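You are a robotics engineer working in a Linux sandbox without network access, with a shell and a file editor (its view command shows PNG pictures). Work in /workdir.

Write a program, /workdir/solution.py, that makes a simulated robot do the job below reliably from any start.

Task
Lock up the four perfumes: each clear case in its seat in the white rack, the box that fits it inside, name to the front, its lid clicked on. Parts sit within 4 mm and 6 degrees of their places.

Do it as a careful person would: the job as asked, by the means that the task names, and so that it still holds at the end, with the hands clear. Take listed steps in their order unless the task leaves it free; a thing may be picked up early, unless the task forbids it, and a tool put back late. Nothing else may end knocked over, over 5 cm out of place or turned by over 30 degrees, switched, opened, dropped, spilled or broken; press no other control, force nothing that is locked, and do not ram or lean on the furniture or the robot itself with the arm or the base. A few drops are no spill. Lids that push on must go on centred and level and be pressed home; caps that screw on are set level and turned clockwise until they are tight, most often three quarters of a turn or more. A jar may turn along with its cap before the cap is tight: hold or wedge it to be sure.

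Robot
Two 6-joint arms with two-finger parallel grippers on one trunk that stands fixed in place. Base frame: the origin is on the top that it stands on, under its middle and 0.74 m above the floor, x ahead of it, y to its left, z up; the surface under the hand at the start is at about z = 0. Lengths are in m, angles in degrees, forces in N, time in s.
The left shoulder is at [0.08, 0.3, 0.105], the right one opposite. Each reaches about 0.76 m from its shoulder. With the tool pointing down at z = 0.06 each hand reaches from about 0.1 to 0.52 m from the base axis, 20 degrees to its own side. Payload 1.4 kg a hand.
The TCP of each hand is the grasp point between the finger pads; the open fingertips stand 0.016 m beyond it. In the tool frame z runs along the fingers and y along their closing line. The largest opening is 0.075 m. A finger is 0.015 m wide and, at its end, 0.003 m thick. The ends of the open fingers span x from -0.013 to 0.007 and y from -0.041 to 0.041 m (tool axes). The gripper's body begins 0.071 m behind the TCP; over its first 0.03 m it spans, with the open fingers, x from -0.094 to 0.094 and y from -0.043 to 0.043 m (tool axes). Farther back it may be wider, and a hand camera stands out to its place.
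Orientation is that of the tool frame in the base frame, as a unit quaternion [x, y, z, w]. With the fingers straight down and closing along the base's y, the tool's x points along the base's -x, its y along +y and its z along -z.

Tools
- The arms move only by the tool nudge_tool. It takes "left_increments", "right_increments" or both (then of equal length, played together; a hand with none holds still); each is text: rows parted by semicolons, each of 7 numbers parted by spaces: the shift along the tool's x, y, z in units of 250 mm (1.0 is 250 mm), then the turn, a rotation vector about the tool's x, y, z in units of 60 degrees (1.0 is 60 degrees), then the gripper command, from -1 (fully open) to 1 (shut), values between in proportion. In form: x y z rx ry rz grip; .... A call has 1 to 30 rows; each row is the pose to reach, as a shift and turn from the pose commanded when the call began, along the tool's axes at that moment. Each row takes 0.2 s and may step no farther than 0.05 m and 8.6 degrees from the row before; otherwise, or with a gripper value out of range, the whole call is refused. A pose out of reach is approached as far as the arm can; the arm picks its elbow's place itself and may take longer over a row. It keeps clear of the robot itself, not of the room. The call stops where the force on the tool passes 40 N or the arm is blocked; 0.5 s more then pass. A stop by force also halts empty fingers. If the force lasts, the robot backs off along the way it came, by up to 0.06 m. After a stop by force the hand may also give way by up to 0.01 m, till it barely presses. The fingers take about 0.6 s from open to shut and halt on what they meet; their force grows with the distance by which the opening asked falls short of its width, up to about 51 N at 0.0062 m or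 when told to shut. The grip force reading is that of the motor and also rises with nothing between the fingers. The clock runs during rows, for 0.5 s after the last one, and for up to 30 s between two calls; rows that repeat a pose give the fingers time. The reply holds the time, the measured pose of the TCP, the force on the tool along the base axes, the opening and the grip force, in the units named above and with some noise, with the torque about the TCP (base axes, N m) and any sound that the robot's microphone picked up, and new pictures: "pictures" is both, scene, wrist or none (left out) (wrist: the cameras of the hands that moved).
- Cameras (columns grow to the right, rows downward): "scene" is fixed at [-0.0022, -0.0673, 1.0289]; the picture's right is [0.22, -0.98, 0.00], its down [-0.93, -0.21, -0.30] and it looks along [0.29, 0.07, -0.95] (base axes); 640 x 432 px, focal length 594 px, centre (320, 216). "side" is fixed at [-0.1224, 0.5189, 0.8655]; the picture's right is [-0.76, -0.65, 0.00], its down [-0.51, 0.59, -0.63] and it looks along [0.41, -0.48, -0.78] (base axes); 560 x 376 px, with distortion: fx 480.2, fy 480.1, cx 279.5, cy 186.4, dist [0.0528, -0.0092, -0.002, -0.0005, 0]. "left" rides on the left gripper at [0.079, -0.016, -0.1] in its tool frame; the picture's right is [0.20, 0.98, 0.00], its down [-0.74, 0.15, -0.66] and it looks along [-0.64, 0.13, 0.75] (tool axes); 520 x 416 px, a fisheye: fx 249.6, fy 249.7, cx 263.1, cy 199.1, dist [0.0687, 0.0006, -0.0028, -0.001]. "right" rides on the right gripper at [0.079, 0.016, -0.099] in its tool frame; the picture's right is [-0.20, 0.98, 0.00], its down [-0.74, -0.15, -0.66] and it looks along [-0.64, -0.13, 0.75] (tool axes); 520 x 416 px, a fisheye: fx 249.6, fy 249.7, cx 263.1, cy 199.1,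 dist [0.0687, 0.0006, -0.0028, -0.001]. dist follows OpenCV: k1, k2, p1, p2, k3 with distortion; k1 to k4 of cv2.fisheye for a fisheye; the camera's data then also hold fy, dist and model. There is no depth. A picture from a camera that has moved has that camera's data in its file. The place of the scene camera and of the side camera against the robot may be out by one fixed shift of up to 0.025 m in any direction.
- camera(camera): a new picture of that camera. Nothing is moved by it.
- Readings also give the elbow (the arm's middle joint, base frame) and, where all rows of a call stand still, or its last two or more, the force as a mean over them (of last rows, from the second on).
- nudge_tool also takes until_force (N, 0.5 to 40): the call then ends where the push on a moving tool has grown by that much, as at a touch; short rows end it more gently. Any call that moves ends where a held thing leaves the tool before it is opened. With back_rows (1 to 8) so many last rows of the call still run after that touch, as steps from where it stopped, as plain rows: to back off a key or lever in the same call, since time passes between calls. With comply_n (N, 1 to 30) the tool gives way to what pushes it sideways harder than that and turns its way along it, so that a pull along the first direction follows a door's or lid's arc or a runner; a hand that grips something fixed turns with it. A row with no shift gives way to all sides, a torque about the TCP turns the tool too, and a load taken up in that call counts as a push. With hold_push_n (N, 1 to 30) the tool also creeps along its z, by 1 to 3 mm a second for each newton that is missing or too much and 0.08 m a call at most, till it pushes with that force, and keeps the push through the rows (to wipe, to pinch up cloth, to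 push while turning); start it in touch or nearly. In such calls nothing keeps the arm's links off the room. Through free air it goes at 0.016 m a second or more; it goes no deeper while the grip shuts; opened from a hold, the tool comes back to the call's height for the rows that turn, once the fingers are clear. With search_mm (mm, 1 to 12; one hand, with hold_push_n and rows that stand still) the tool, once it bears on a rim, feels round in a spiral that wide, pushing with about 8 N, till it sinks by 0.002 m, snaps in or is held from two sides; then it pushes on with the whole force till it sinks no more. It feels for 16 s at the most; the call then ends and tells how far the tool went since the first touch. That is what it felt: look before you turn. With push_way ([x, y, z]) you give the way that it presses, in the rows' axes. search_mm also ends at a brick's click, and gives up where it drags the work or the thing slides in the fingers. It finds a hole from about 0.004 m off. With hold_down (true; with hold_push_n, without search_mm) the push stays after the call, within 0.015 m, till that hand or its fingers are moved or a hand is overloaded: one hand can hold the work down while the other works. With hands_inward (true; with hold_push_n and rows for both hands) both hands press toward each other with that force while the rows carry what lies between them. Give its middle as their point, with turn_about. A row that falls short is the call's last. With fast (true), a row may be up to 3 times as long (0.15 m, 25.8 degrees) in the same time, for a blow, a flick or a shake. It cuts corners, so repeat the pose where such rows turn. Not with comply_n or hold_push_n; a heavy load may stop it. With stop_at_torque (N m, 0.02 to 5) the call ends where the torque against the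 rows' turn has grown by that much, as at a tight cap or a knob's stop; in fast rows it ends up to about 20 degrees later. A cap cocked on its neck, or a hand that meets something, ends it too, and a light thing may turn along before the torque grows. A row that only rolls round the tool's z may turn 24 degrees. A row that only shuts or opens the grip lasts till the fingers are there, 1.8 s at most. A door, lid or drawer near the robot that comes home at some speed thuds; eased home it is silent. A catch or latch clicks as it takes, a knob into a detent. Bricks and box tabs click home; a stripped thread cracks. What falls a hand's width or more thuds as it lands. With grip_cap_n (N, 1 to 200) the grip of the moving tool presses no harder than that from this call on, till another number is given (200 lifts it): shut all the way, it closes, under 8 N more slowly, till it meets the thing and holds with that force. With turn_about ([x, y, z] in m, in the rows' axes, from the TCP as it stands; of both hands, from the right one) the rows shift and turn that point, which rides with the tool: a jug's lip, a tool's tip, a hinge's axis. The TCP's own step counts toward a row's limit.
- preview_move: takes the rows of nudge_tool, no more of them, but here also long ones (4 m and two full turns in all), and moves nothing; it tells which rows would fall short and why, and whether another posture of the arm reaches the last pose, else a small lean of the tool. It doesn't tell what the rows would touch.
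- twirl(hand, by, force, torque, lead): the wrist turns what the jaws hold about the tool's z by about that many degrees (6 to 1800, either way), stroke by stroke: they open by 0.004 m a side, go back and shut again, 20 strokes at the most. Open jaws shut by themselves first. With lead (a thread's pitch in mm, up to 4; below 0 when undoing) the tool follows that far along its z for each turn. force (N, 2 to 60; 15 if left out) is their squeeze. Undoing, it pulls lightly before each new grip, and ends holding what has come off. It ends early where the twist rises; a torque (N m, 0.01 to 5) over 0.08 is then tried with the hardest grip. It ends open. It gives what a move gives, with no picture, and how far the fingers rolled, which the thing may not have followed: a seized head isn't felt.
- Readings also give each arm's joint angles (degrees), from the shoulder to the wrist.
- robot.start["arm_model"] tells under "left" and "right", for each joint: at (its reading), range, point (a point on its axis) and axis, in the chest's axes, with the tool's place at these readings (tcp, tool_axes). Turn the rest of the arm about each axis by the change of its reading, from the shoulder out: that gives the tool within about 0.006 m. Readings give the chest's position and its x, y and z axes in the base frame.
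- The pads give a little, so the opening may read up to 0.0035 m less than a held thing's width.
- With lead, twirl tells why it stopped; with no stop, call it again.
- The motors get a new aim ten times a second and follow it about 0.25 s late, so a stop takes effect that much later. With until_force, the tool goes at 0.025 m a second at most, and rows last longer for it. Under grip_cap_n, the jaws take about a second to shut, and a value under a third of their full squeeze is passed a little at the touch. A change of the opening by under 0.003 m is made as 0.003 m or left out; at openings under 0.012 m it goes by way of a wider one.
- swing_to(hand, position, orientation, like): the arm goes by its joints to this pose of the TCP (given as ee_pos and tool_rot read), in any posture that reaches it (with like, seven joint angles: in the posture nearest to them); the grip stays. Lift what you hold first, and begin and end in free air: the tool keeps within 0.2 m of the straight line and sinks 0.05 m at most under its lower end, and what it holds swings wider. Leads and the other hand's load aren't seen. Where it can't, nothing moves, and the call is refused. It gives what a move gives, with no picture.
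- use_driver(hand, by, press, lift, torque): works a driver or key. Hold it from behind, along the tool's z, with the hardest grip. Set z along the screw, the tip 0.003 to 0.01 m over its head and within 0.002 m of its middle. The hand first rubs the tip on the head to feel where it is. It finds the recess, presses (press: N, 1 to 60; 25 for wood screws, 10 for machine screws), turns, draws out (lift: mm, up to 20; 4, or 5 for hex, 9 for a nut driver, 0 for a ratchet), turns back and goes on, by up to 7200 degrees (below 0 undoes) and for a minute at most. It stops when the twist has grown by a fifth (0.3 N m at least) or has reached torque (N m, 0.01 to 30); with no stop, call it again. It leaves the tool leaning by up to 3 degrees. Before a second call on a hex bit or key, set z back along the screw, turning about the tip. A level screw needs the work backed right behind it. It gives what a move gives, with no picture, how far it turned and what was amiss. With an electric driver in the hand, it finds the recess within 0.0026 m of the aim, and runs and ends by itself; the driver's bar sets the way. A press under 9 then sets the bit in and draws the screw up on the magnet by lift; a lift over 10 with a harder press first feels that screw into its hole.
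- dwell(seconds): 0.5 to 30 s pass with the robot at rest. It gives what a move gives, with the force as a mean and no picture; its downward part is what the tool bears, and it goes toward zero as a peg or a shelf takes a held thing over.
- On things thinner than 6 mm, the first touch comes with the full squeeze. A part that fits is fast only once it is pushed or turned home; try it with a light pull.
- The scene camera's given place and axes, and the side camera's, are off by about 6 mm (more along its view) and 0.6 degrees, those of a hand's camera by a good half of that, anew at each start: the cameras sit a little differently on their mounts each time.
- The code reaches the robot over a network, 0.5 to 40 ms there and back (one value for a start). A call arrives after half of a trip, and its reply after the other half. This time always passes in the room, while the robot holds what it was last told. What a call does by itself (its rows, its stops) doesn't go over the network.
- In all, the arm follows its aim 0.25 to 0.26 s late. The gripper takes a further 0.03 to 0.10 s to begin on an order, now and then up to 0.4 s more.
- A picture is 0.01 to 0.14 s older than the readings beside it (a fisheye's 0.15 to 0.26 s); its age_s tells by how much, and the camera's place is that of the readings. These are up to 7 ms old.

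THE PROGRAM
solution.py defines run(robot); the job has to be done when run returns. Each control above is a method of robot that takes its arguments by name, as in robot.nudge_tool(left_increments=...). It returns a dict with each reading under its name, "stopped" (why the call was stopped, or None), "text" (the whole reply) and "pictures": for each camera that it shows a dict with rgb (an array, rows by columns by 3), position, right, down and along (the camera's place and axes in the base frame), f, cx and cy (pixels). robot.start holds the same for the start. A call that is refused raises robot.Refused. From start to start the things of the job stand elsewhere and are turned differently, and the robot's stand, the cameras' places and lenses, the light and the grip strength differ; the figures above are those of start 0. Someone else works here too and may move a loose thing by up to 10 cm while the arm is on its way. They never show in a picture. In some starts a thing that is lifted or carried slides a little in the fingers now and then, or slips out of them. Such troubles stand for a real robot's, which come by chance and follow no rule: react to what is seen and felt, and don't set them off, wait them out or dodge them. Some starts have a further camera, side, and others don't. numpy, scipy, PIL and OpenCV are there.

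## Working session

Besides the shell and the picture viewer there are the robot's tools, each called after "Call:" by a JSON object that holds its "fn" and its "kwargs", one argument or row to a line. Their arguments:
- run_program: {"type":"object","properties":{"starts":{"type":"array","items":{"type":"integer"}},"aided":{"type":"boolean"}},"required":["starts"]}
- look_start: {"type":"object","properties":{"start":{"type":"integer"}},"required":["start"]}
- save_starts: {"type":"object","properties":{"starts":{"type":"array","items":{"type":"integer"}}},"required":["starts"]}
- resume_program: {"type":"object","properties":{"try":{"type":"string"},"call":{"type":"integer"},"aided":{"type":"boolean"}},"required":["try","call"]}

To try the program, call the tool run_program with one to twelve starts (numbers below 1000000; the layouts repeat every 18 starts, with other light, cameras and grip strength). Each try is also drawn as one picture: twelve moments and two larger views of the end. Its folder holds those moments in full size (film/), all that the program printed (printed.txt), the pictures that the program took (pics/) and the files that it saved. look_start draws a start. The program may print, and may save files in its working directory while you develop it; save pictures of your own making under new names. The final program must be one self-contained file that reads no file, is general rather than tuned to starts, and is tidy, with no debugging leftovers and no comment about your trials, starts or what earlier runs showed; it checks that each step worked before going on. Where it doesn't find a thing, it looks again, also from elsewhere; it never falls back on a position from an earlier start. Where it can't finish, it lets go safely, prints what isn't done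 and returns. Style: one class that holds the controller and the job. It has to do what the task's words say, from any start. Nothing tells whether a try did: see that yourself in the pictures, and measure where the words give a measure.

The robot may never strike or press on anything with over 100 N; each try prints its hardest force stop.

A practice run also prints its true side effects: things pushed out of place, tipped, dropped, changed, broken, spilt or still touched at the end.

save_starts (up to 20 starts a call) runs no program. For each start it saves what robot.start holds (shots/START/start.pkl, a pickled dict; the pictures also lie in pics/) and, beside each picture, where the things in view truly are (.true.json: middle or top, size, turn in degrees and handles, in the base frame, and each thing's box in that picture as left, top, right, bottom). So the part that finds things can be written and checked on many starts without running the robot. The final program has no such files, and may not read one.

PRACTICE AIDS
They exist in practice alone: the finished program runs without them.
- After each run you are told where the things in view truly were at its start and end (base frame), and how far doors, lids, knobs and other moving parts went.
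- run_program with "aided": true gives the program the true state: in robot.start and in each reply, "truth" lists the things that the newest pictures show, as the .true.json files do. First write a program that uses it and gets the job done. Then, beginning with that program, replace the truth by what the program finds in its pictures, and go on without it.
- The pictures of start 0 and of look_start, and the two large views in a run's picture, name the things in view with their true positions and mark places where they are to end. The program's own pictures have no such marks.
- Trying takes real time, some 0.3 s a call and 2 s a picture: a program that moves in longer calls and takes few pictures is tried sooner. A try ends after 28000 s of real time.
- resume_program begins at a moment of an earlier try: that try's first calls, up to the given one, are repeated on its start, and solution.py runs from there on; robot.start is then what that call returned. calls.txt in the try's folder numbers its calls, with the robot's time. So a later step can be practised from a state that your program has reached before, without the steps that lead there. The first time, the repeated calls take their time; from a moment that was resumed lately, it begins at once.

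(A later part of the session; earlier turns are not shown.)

View /workdir/runs/045_start579/film.png

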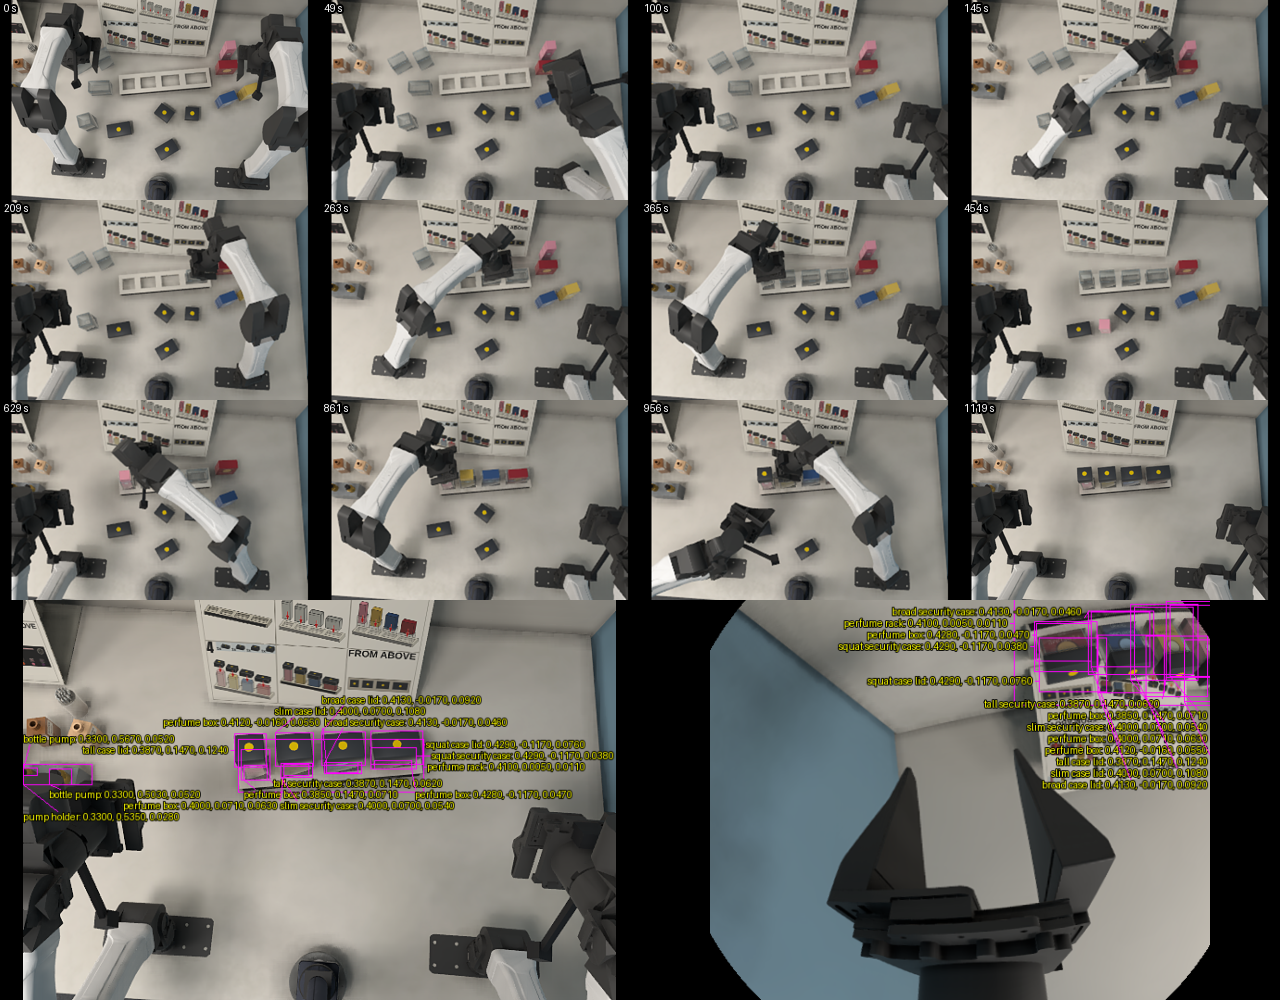

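```bash
cd /workdir; cmp solution.py final_v4.py && echo same; sed -n 420,900p solution.py
```

```text
same
    def lookup(image, pixels):
        """The nearest pixels' values; outside the picture, those of its border."""
        return image[np.clip(pixels[..., 1] + 0.5, 0, image.shape[0] - 1).astype(np.int32),
                     np.clip(pixels[..., 0] + 0.5, 0, image.shape[1] - 1).astype(np.int32)]

    def picture(self, hand):
        """A new picture of the hand's camera, with its colours balanced and the gripper masked out."""
        arm, data = self.arms[hand], self.robot.camera(camera=hand)['pictures'][hand]
        if arm.camera is None:
            axes = Rotation.from_matrix(np.array([data['right'], data['down'], data['along']]).T)
            arm.camera = inv(chain(hand, arm.q)[-1]) @ frame(axes.as_matrix(), data['position'])
        rgb = data['rgb'].astype(np.float32)
        picture = SimpleNamespace(hand=hand, lens=data, q=arm.q, side=arm.side, cues={}, used=set())
        logs = np.log(rgb[::3, ::3] + 10)
        level = np.percentile(logs[..., 1], 90)
        chroma = (logs - logs[..., 1:2])[logs[..., 1] > level - 0.4]
        arm.white = np.median(chroma, 0) if arm.white is None else arm.white
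        for _ in range(4):
            near = np.linalg.norm(chroma - arm.white, axis=1)
            arm.white = np.median(chroma[near <= max(0.07, np.percentile(near, 5))], 0)
        picture.rgb = ((rgb + 10) / np.exp(level + arm.white)).astype(np.float32)
        picture.free = self.free_pixels(picture)
        return picture

    def free_pixels(self, picture):
        """Where the picture shows neither a gripper nor the lens's rim."""
        lens, camera = picture.lens, inv(self.camera_pose(picture))
        rows, columns = np.indices(picture.rgb.shape[:2])
        grippers = {hand: np.zeros(rows.shape, np.uint8) for hand in SIDE}
        for hand in SIDE:
            points = self.hand_points(self.reply[hand + '_grip_width'])
            fingers = points[points[:, 3] == 0, :3]
            for part in (fingers[fingers[:, 1] > 0], fingers[fingers[:, 1] < 0],
                         box_points((0.09, 0.1, 0.06), (3, 9, 5)) + [-0.045, 0, -0.13]):
                part = apply(camera @ self.pose(hand), part)
                if part[:, 2].min() > 0:
                    cv2.fillConvexPoly(grippers[hand], cv2.convexHull(self.project(picture, part).astype(np.int32)), 1)
        own, dark = grippers[picture.hand], cv2.blur(picture.rgb.max(2), (3, 3)) < 0.55
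        hidden = (cv2.dilate(own, np.ones((21, 21))) > 0) & dark | (cv2.erode(own, np.ones((15, 15))) > 0)
        hidden |= (cv2.erode(grippers[OTHER[picture.hand]], np.ones((3, 3))) > 0) & dark
        hidden |= np.hypot(columns - lens['cx'], rows - lens['cy']) > 288
        hidden[[0, -1]] = hidden[:, [0, -1]] = True
        return cv2.dilate(hidden.astype(np.uint8), np.ones((7, 7))) == 0

    @staticmethod
    def cue(picture, thing):
        """How much each pixel looks like the thing: about 1 on it and 0 on the table."""
        key = (thing.kind, thing.index if thing.kind == 'box' else None)
        if key not in picture.cues:
            red, green, blue = cv2.split(np.log(cv2.GaussianBlur(picture.rgb, (0, 0), 0.6)))
            if thing.kind == 'case':
                cue = np.clip(((green + blue) / 2 - red) / 0.1, -2, 4) * np.clip((green + 1.5) / 0.5, 0, 1)
            elif thing.kind in ('rack', 'leaflet'):
                cue = 1 + green / 0.3
            elif thing.kind == 'lid':
                cue = np.clip((-np.maximum(np.maximum(red, green), blue) - 0.3) / 0.6, -0.3, 1.3)
            else:
                hue, least, most = BOX_COLOURS[thing.index]
                strength = np.hypot(red - green, blue - green)
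                off = np.angle(np.exp(1j * (np.arctan2(blue - green, red - green) - hue * DEG)))
                cue = np.exp(-(off / (30 * DEG)) ** 4) * np.clip(strength / least, 0, 1) * np.clip(4 - 3 * strength / most, 0, 1)
            picture.cues[key] = cue.astype(np.float32)
        return picture.cues[key]

    def unhidden(self, eye, points, thing):
        """Which points of a thing no other thing hides from the eye (all in the table's frame). Cases blur a box."""
        free, blurred = np.ones(points.shape[:-1], bool), thing is not None and thing.kind == 'box'
        for other in self.things.values():
            if other.found and other is not thing and (other.kind != 'case' or blurred):
                pose, size = self.block(other)
                T = inv(pose @ shift(0, 0, size[2] / 2))
                start = apply(T, eye[None])[0]
                way, half = apply(T, points) - start + 1e-12, size / 2 + 0.001
                a, b = (-half - start) / way, (half - start) / way
                enter, leave = np.minimum(a, b).max(-1), np.maximum(a, b).min(-1)
                free &= ~((enter < leave) & (enter < 1) & (leave > 0))
        return free

    def edges_in_view(self, picture, thing, pose):
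        """The thing's edge points that show if it has this pose in the camera's frame."""
        model, camera = thing.outline, self.pose(picture.hand) @ self.arms[picture.hand].camera
        points = apply(pose, model.points)
        pixels = self.project(picture, points)
        sight = unit(inv(pose)[:3, 3] - model.points)
        face_a, face_b = (sight * model.a).sum(1), (sight * model.b).sum(1)
        slope = np.stack([self.project(picture, points + 1e-5 * axis) - pixels for axis in pose[:3, :3].T], -1) / 1e-5
        along = np.einsum('nij,nj->ni', slope, model.along)
        normal = unit(along[:, ::-1] * [1, -1])
        gradient = np.einsum('ni,nij->nj', normal, slope)
        corner, solid = model.style == CORNER, thing.kind in ('box', 'lid')
        wide_a, wide_b = ((face > 0) & (np.abs(((self.project(picture, apply(pose, model.points - across * thing.size)) - pixels)
                                                * normal).sum(1)) > 4 * solid)
                          for face, across in ((face_a, model.b), (face_b, model.a)))
        inner = corner & wide_a & wide_b & solid
        shown = np.where(corner, (wide_a != wide_b) | inner, (face_a > 0.2 * (np.abs(model.a).max(1) > 0.8)) | ~model.a.any(1))
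        shown &= self.lookup(picture.free, pixels) & self.unhidden(camera[:3, 3], apply(camera, points), thing)
        if thing.kind == 'case':
            shown &= corner | (model.points[:, 2] > RINGS[1]) | (np.abs(face_b + 0.29) > 0.21)  # a wall seen aslant dims the lower ring
        shown &= np.linalg.norm(along, axis=1) > 0.25 * np.linalg.norm(slope, axis=(1, 2)) / np.sqrt(2)
        outward = np.where((gradient * (model.b + model.a * corner[:, None])).sum(1) < 0, -1, 1)[:, None]
        blur, radius = ROUNDING.get(thing.kind, (0, 0))
        cut = (corner & ~inner) * (blur + radius * (np.abs(gradient) * np.abs(model.a + model.b)).sum(1))
        pixels = pixels - cut[:, None] * normal * outward
        return SimpleNamespace(
            pixels=pixels[shown], normal=(normal * outward)[shown], inner=inner[shown],
            J=(np.c_[gradient, np.cross(model.points, gradient)] * outward)[shown],
            line=model.style[shown] == LINE, edge=model.edge[shown])

    def edge_strength(self, picture, thing, edges, reach):
        """How well an edge fits at each half pixel across each edge point; 1 is a clear edge."""
        offsets = np.arange(-2 * reach - 5, 2 * reach + 6) / 2
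        grid = edges.pixels[:, None] + offsets[:, None] * edges.normal[:, None]
        along, image = edges.normal[:, None, ::-1] * [1, -1], np.dstack([self.cue(picture, thing), picture.rgb])
        profile = np.mean([cv2.remap(image, (grid + s * along).astype(np.float32), None, cv2.INTER_CUBIC,
                                     borderMode=cv2.BORDER_REPLICATE) for s in (-2, -1, 0, 1, 2)], 0)
        cue, rgb, middle = profile[..., 0], profile[..., 1:], profile[:, 5:-5, 0]
        fall = cue[:, 3:-7] - cue[:, 7:-3]
        if thing.kind == 'case':
            ridge = middle - (cue[:, :-10] + cue[:, 10:]) / 2
            light = np.log(np.maximum(rgb[..., 1], 0.02))
            flanks = np.maximum(light[:, :-10], light[:, 10:])
            ridge = np.maximum(ridge, 2 * (light[:, 5:-5] - flanks) * (flanks < -0.7))
            ridge = np.maximum(ridge, 1.3 * (np.minimum(light[:, :-10], light[:, 10:]) - light[:, 5:-5]) * (middle > 0.15))
            step = np.clip(fall / 0.2, -1, 2) * 0.6 + np.clip((light[:, 7:-3] - light[:, 3:-7]) / 0.08, -0.5, 2) * 0.5
            strength = np.where(edges.line[:, None], ridge / 0.3, step)
        else:
            change = np.linalg.norm(rgb[:, 3:-7] - rgb[:, 7:-3], axis=2) / (0.1 + rgb.mean((1, 2)))[:, None] / 0.15
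            strength = change * np.where(edges.inner[:, None], 0.7, np.where(fall > -0.02, 1, 0.3 * (thing.kind == 'box')))
        return np.maximum(strength, 0) * self.lookup(picture.free, grid[:, 5:-5])

    def search_step(self, strength, J, mean, cov):
        """The twist, drawn from the given spread, that lays the most edge points on edges."""
        weight, table = np.linalg.inv(cov), np.minimum(strength, 1.3).astype(np.float32) ** 0.7
        table -= 0.7 * cv2.blur(table, (25, 1))
        centre, scatter, rows = np.zeros(6), cov, np.arange(len(J))
        for _ in range(9):
            width = np.sqrt(np.einsum('ij,jk,ik', J, scatter, J) / len(J))
            smooth = cv2.GaussianBlur(cv2.dilate(table, np.ones((1, 2 * int(0.4 * width) + 1))), (0, 1), max(0.5, 0.3 * width))
            tries = centre + self.random.standard_normal((700, 6)) @ np.linalg.cholesky(scatter + 1e-14 * np.eye(6)).T
            columns = np.clip(2 * tries @ J.T + table.shape[1] / 2, 0, table.shape[1] - 1).astype(int)
            score = 100 * smooth[rows, columns].mean(1) - 0.7 * (((tries - mean) @ weight) * (tries - mean)).sum(1)
            best = tries[np.argsort(-score)[:35]]
            centre, scatter = best.mean(0), 0.9 * np.cov(best.T) + 0.2 * scatter
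        return best[:5].mean(0)

    def fit(self, picture, thing, guess, cov):
        """Fits a thing's edges, from a guess of its pose in the camera's frame and that guess's covariance."""
        pose, limit = guess, 40
        for stage in range(6):
            edges = self.edges_in_view(picture, thing, pose)
            if (~edges.inner).sum() < 12:
                return None
            J, back = edges.J, to_twist(inv(pose) @ guess)
            reach = int(np.clip(3 * np.sqrt(np.einsum('ij,jk,ik', J, cov, J) / len(J)), 3, limit))
            strength = self.edge_strength(picture, thing, edges, reach)
            if reach > 3:
                near = np.linalg.inv(np.linalg.inv(cov) + J.T @ J / len(J) / limit ** 2 * 4)
                pose = pose @ from_twist(self.search_step(strength, J, back, near if stage else cov))
                limit = max(3, reach // 3)
                continue
            offsets, rows = np.arange(-6, 7) / 2, np.arange(len(J))
            k = np.clip((strength * np.exp(-offsets ** 2 / 10)).argmax(1), 1, 11)
            k = np.clip(k + np.argmax([strength[rows, k + i] for i in (-1, 0, 1)], 0) - 1, 1, 11)
            before, peak, after = (strength[rows, k + i] for i in (-1, 0, 1))
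            found = offsets[k] + 0.5 * np.clip(0.5 * (before - after) / np.minimum(before - 2 * peak + after, -1e-6), -1, 1)
            clear, step = np.clip(peak, 0, 1) ** 2 * (peak > 0.3), np.zeros(6)
            for _ in range(6):
                share = clear / (1 + ((found - J @ step) / 0.7) ** 2) ** 2
                weight = share / (0.35 ** 2 + np.bincount(edges.edge, share)[edges.edge] * 0.25 ** 2)
                information = J.T @ (J * weight[:, None])
                step = np.linalg.solve(information + np.linalg.inv(cov), J.T @ (weight * found) + np.linalg.solve(cov, back))
            pose, limit = pose @ from_twist(step), 3
            if stage > 0 and np.abs(J @ step).mean() < 0.15 or stage == 5:
                break
        error = found - J @ step
        matched = ((np.abs(error) < 1) & (peak > 0.4))[~edges.inner]
        return SimpleNamespace(pose=pose, information=information, pull=J.T @ (weight * error),
                               quality=matched.mean(), count=len(matched))

    def measure(self, picture, thing, slack, drop=0):
        """Fits a thing near where it is expected, or a drop below; slack is how far it may have moved unseen."""
        hand, mount = picture.hand, self.arms[picture.hand].camera
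        pose, J = self.relative(hand, thing.name)
        cov = J @ self.cov @ J.T + slack @ slack.T + np.diag(spread(0.0005, 0.3) ** 2)
        return self.fit(picture, thing, inv(mount) @ shift(*-drop * self.pose(hand)[2, :3]) @ pose, cov)

    def evidence(self, picture, thing, fit):
        """A fit as measurements for the filter."""
        pose, J = self.relative(picture.hand, thing.name)
        scale = spread(0.001, 1)
        values, vectors = np.linalg.eigh(fit.information * np.outer(scale, scale))
        values, vectors = values[values > 1e-3], vectors[:, values > 1e-3]
        offset = to_twist(inv(pose) @ self.arms[picture.hand].camera @ fit.pose) / scale
        residual = vectors.T @ offset + vectors.T @ (fit.pull * scale) / values
        weight = 1 / np.sqrt(1 / values + 0.1 ** 2)
        return weight[:, None] * (vectors.T / scale) @ J, weight * residual

    # ------------------------------------------------------------------ finding things

    def camera_pose(self, picture):
        return self.hand_pose(picture.hand, picture.q) @ self.arms[picture.hand].camera

    def recall(self, hand, state):
        """Sets the filter's arm to the readings and play of an earlier moment."""
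        self.arm_moved(hand, [state.q])
        self.arms[hand].side = state.side

    def revisit(self, pictures, step):
        """Applies a step to earlier pictures, each with its arm as it was then, till one gives True."""
        now = {hand: SimpleNamespace(q=arm.q, side=arm.side) for hand, arm in self.arms.items()}
        try:
            for picture in pictures:
                self.recall(picture.hand, picture)
                if step(picture) is True:
                    return True
            return False
        finally:
            for hand, state in now.items():
                self.recall(hand, state)

    @staticmethod
    def merit(thing, fit):
        """By how many edge points a fit is better than one that merely convinces."""
        if fit is None or fit.count < 15:
            return -1
        return (fit.quality - (0.6 if thing.kind in ('case', 'rack') or thing.parent else 0.7)) * fit.count - 4

    def refit(self, picture, thing, scale):
        """Fits a thing with this multiple of its slack.

        A held thing may have slid down; a nearly square one on the table is tried both ways round.
        """
        fit = self.measure(picture, thing, scale * self.slack(thing))
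        if scale > 1 and thing.parent in SIDE:
            slid = [self.measure(picture, thing, 2 * self.slack(thing), drop) for drop in (0.008, 0.016)]
            return max([fit, *slid], key=lambda f: self.merit(thing, f))
< truncated lines 238-244 >
...other
            self.relabel(thing, inv(thing.quarter))
        return fit

    def track(self, picture, watched=()):
        """Updates the filter from all known things in a picture and returns their fits.

        The watched things are those that may have shifted.
        """
        fits, first, camera = {}, True, inv(self.camera_pose(picture))
        things = [t for t in self.things.values() if t.found and t.kind != 'leaflet' and t.name not in picture.used]
        rank = {t.name: len(self.edges_in_view(picture, t, camera @ self.pose(t.name)).J) * (0.4 if t.kind == 'case' else 1)
                for t in things}
        for thing in sorted(things, key=lambda t: (t.name in watched, t.parent in SIDE, -rank[t.name])):
            for scale in (0.4,) if thing.name not in watched else (1,) if thing.parent == OTHER[picture.hand] else (1, 4):
                fit = fits[thing.name] = self.refit(picture, thing, scale)
                if self.merit(thing, fit) >= 0 or scale == 1 and self.bears_out(picture, thing, fit):
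                    break
            else:
                continue
            if self.surprise(picture, thing, fit) > 4:
                if first and thing.parent not in SIDE:
                    self.loosen((picture.hand, 'stray'), 2 * self.STRAY)
                self.loosen(thing.name, scale * self.slack(thing))
            self.correct(*self.evidence(picture, thing, fit))
            picture.used.add(thing.name)
            thing.marks += [self.mark_score(thing, picture, fit.pose @ side) for side in thing.sides]
            first = False
        return fits

    def bears_out(self, picture, thing, fit):
        """Whether a faint fit will do, because it shows a held, seated or fallen thing just where it is expected."""
        if not (thing.parent or thing.fallen) or fit is None or fit.count < 25:
            return False
        return fit.quality > (0.45 if fit.count > 100 else 0.5) and self.surprise(picture, thing, fit) < 4

    def surprise(self, picture, thing, fit):
        """How far a fit lies from what the filter expects, in standard deviations."""
        J, residual = self.evidence(picture, thing, fit)
        return np.sqrt(residual @ np.linalg.solve(J @ self.cov @ J.T + np.eye(len(J)), residual))

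    def contrast(self, thing, poses, pictures, width):
        """For each pose, how much more the pictures look like the thing just inside its outline than outside."""
        model = thing.outline
        k = np.arange(len(model.points))[::max(1, len(model.points) // 70)]
        corner, line = model.style[k] == CORNER, model.style[k] == LINE
        out = width * (2 if thing.kind == 'leaflet' else 1) * (model.b[k] + model.a[k] * corner[:, None])
        probes = np.vstack([model.points[k] - out * ~line[:, None], model.points[k] + out * (1 + line[:, None] / 2),
                            model.points[k] - 1.5 * out]).astype(np.float32)
        total, count = np.zeros(len(poses)), np.zeros(len(poses))
        for picture in pictures:
            camera = self.camera_pose(picture)
            local = (inv(camera) @ poses).astype(np.float32)
            sight = inv(local)[:, None, :3, 3] - model.points[k]
            face_a, face_b = (sight * model.a[k]).sum(-1), (sight * model.b[k]).sum(-1)
            inside, outside, beyond = np.split(self.project(picture, apply(local, probes)), 3, 1)
            shown = np.where(corner, face_a * face_b < 0, face_a >= 0) & self.lookup(picture.free, inside) & self.lookup(picture.free, outside)
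            cue = cv2.GaussianBlur(self.cue(picture, thing), (0, 0), 1)
            around = self.lookup(cue, outside)
            step = self.lookup(cue, inside) - np.where(line, (around + self.lookup(cue, beyond)) / 2, around)
            weight = shown * np.clip(0.35 / np.linalg.norm(local[:, :3, 3], axis=1), 0, 1)[:, None] ** 2
            scale = np.where(line, 0.2, 0.35 if thing.kind == 'case' else 0.6)
            total += (np.clip(step / scale, -0.5, 1) * weight).sum(1)
            count += weight.sum(1)
        return total / (count + 0.15 * len(k))

    def likeness(self, thing, pictures, groups):
        """For each group of points, the share of the pictures in which it looks like the thing."""
        votes, seen = np.zeros((2, *groups.shape[:-2]))
        for picture in pictures:
            pixels = self.project(picture, apply(inv(self.camera_pose(picture)), groups))
            free = self.lookup(picture.free, pixels)
            votes += (free * np.clip(self.lookup(cv2.blur(self.cue(picture, thing), (3, 3)), pixels) / 0.4, 0, 1)).mean(-1)
            seen += free.mean(-1)
        for x, y, size in STAND:
            votes[box_distance(groups.mean(-2), shift(x, y, 0), size) < 0.015] = 0
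        return votes / (seen + 0.3)

    def candidates(self, thing, pictures, area, rest, count):
        """The best places (score, pose) for a thing that rests in the given way within an area (x, x, y, y)."""
        x, y = np.meshgrid(np.arange(*area[:2], 0.006), np.arange(*area[2:], 0.006))
        if thing.kind in SIZES:
            yaws, core, height = np.arange(0, 180, 10) * DEG, 0.6 * thing.size.min(), np.abs(rest[2, :3]) @ thing.size
            core = apply(shift(x, y, 0.2 * height), box_points((core, core, 0.6 * height), (2, 2, 2)))
            share = gaussian_filter(self.likeness(thing, pictures, core), 1.5)
            peak = np.where(share > 0.3, share / np.maximum(cv2.dilate(share, np.ones((7, 7))), 0.3) + 0.3 * share, 0).ravel()
            keep = np.argsort(-peak)[:min(450, (peak > 0.9).sum())]
            x, y = x.ravel()[keep], y.ravel()[keep]
        else:
            x, y, yaws = x.ravel(), y.ravel(), np.arange(-115, -64, 2.5) * DEG
        poses = (shift(x, y, 0)[:, None] @ turn(2, yaws) @ rest).reshape(-1, 4, 4)
        if not len(poses):
            return []
        scores = np.concatenate([self.contrast(thing, poses[k:k + 2000], pictures, 0.004) for k in range(0, len(poses), 2000)])
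        found = []
        for _ in range(count):
            pose = poses[scores.argmax()]
            scores[np.linalg.norm(poses[:, :2, 3] - pose[:2, 3], axis=1) < 0.02] = -1
            for size in (1, 0.4):
                dx, dy, angle = self.random.normal(0, size, (3, 120)) * [[0.002], [0.002], [(yaws[1] - yaws[0]) / 2]]
                near = pose @ inv(rest) @ shift(dx, dy, 0) @ turn(2, angle) @ rest
                fine = self.contrast(thing, near, pictures, 0.0025)
                pose = near[fine.argmax()]
            found.append((fine.max(), pose))
        return sorted(found, key=lambda f: -f[0])

    def tumbled(self, thing, pictures, area):
        """The best poses for a thing that may have come to rest on or against other things."""
        grid = np.stack(np.meshgrid(np.arange(*area[:2], 0.007), np.arange(*area[2:], 0.007), np.arange(0.008, 0.17, 0.007)), -1)
        share, found = self.likeness(thing, pictures, grid[..., None, :]), []
        for other in self.things.values():
            if other.found and other.kind in ('box', 'lid', thing.kind):
                share[box_distance(grid, self.pose(other.name), other.size) < 0.003] = 0
        share, centring = gaussian_filter(share ** 2, 1.5, mode='constant'), shift(0, 0, -thing.size[2] / 2)
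        for _ in range(3):
            middle = grid.reshape(-1, 3)[share.argmax()]
            share[np.linalg.norm(grid - middle, axis=-1) < 0.04] = 0
            yaw, slope, roll = self.random.random((3, 4000))
            poses = shift(*middle) @ turn(2, 2 * np.pi * yaw) @ turn(0, np.arccos(2 * slope - 1)) @ turn(2, np.pi * roll)
            for size in 0.72 ** np.arange(8):
                step = self.random.normal(0, size * spread(0.008, 15), (len(poses), 6)).T
                poses = poses @ shift(*step[:3]) @ turn(0, step[3]) @ turn(1, step[4]) @ turn(2, step[5])
                sunk = np.abs(poses[:, 2, :3]) @ thing.size / 2 - poses[:, 2, 3]
                scores = self.contrast(thing, poses @ centring, pictures, 0.002 + 0.004 * size) - 20 * np.clip(sunk, 0, None)
                poses = np.repeat(poses[np.argsort(-scores)[:int(5 + 60 * size)]], 20, 0)
            found.append(poses[0] @ centring)
        alike = [t for t in self.things.values() if t.found and t.kind == thing.kind]
        return [pose for pose in found if not any(self.overlap(thing, pose, t, self.pose(t.name)) for t in alike)]

    def find_fingers(self, pictures):
        """Corrects the camera's place on a hand by the open fingertips, which stay dark in all of its pictures."""
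        arm, seen = self.arms[pictures[0].hand], []
        image = cv2.resize(np.max([p.rgb.max(2) for p in pictures], 0), None, fx=4, fy=4, interpolation=cv2.INTER_CUBIC)

        def pixels(offset):
            return 4 * self.project(pictures[0], apply(inv(arm.camera), FINGERTIPS + offset)) + 1.5

        for u, v in pixels(0).astype(int) - 90:
            window = image[v:v + 220, u:u + 180]
            _, parts = cv2.connectedComponents((window < np.percentile(window, [3, 70]).mean()).astype(np.uint8))
            rows, columns = np.nonzero(parts == np.bincount(parts[-1], parts[-1] > 0).argmax())
            seen.append((u + columns[rows < rows.min() + 8].mean(), v + rows.min()))
        best = least_squares(lambda offset: np.r_[(pixels(offset) - seen).ravel() / 2, offset / 0.004], np.zeros(3))
        if np.abs(best.fun).max() < 5:
            arm.camera = shift(*-best.x) @ arm.camera

    def find_rack(self, picture):
        """Finds the rack in a picture, which also shows the main errors of that arm.

        These errors make it seem too high or too low. As its seats look alike, each good fit is also tried farther along.
        """
        rack, camera, (_, J) = self.things['rack'], self.camera_pose(picture), self.relative(picture.hand, None)

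        def best(poses, doubt):
            errors = adjoint(inv(poses[0])) @ J
            cov = 0.2 * errors @ self.cov @ errors.T + np.diag(spread([doubt, 0.004, 0.004], 1.5) ** 2)
            fits = [self.fit(picture, rack, inv(camera) @ pose, cov) for pose in poses]
            return max((f for f in fits if f and f.count >= 180), key=lambda f: f.quality, default=None)

        options = [option for height in (-0.025, 0, 0.025)
                   for option in self.candidates(rack, [picture], (0.25, 0.5, -0.18, 0.19), shift(0, 0, height), 3)]
        fit = best([pose for _, pose in sorted(options, key=lambda o: -o[0])[:6]], 0.004)
        fit = fit and best(camera @ fit.pose @ shift(np.linspace(-0.1, 0.1, 9), 0, 0), 0.008)
        if fit is None or fit.quality < 0.93:
            return False
        if not rack.found:
            seen = camera @ fit.pose
            self.reset('rack', None, shift(*seen[:2, 3], 0) @ turn(2, np.arctan2(seen[1, 0], seen[0, 0])),
                       spread([0.05, 0.05, 0], [0, 0, 10]))
        self.correct(*self.evidence(picture, rack, fit))
        picture.used.add('rack')
        return True

    @staticmethod
    def overlap(thing, pose, other, other_pose):
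        return box_distance(apply(pose, box_points(thing.size, (5, 4, 5))), other_pose, other.size).min() < -0.006

    def options(self, thing, pictures, area, rest):
        """The likely places (score, pose) for a thing that no known thing takes up."""
        known = [t for t in self.things.values() if t.found and t.kind != 'leaflet' and thing.kind != 'rack']
        return [(score, pose) for score, pose in self.candidates(thing, pictures, area, rest, 4)
                if score > 0.3 and not any(self.overlap(thing, pose, t, self.pose(t.name)) for t in known)]

    def adopt(self, thing, pose):
        """Begins anew with a thing that was seen at this pose. Only a fall turns it over."""
        self.reset(thing.name, None, pose, np.zeros(6))
        self.loosen(thing.name, self.slack(thing))
        thing.marks = (0.2 if thing.fallen else 50) * (pose @ thing.sides)[:, 2, 2]

    def find_standing(self, kind, pictures, area):
        """Finds the things of a kind, each in a place of its own."""
        choices = [(0, [])]
        for thing in (t for t in self.things.values() if t.kind == kind):
            options = self.options(thing, pictures, area, np.eye(4))
            choices += [(total + score, chosen + [(thing, pose)]) for total, chosen in choices for score, pose in options
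                        if not any(self.overlap(thing, pose, *other) for other in chosen)]
            choices = sorted(choices, key=lambda c: -c[0])[:30]
        for thing, pose in choices[0][1]:
            self.adopt(thing, pose)

    def find_lost(self, thing, pictures, area):
        """Finds a thing that may stand, lie or lean anywhere in an area, or be at its goal. Tells whether it did."""
        ways = rests(thing)[:{'rack': 1, 'case': 6}.get(thing.kind, 3)]
        options = sorted((o for rest in ways for o in self.options(thing, pictures, area, rest)), key=lambda o: -o[0])
        options = [(pose, spread(0.003, 2), 'flat') for _, pose in options[:6]]
        if thing.kind in SIZES:
            parent, pose, _ = self.goal(thing)
            options.append((self.pose(parent) @ pose, spread(0.005, 4), 'home'))
            options += [(pose, spread(0.004, 4), 'askew') for pose in self.tumbled(thing, pictures, area)]
        else:
            options.append((self.pose(thing.name), spread(0.003, 2), 'flat'))
        scores = []
        for pose, sigma, way in options:
            fits = [self.fit(p, thing, inv(self.camera_pose(p)) @ pose, np.diag(sigma ** 2)) for p in pictures]
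            merits = np.array([self.merit(thing, fit) for fit in fits if fit is not None and fit.count >= 25])
            convincing = (merits > 0).sum() >= max(2, len(merits) / 2)
            scores.append((np.maximum(merits, -5) - 4 * (way == 'askew')).sum() if convincing else -np.inf)
        if not np.isfinite(max(scores, default=-np.inf)):
            return False
        pose, sigma, way = options[np.argmax(scores)]
        thing.fallen |= way == 'askew' or (pose @ thing.sides)[:, 2, 2].max() < 0.9
        self.adopt(thing, pose)
        self.loosen(thing.name, sigma * (thing.fallen or way == 'home'))
        if way == 'home':
            thing.marks += 50 * np.trace(thing.sides, axis1=1, axis2=2)  # it got there as it was held
        self.revisit(pictures, lambda picture: self.track(picture, [thing.name]))
        return True

    def mark_score(self, thing, picture, pose):
        """How well a thing's marks show if it has this pose in the camera's frame; 1 is a clear view.

        A lid has a yellow dot on its top, a box has a disc on its front and a label on its back.
        """
        (w, d, h), score, camera = thing.size, 0, self.camera_pose(picture)

        def patch(face, across, up):
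            """The colours on a face's grid of points, where they show, and how good the view is."""
            across, up = np.meshgrid(across, up)
            points = apply(pose @ face, np.dstack([across, 0 * up, up]))
```

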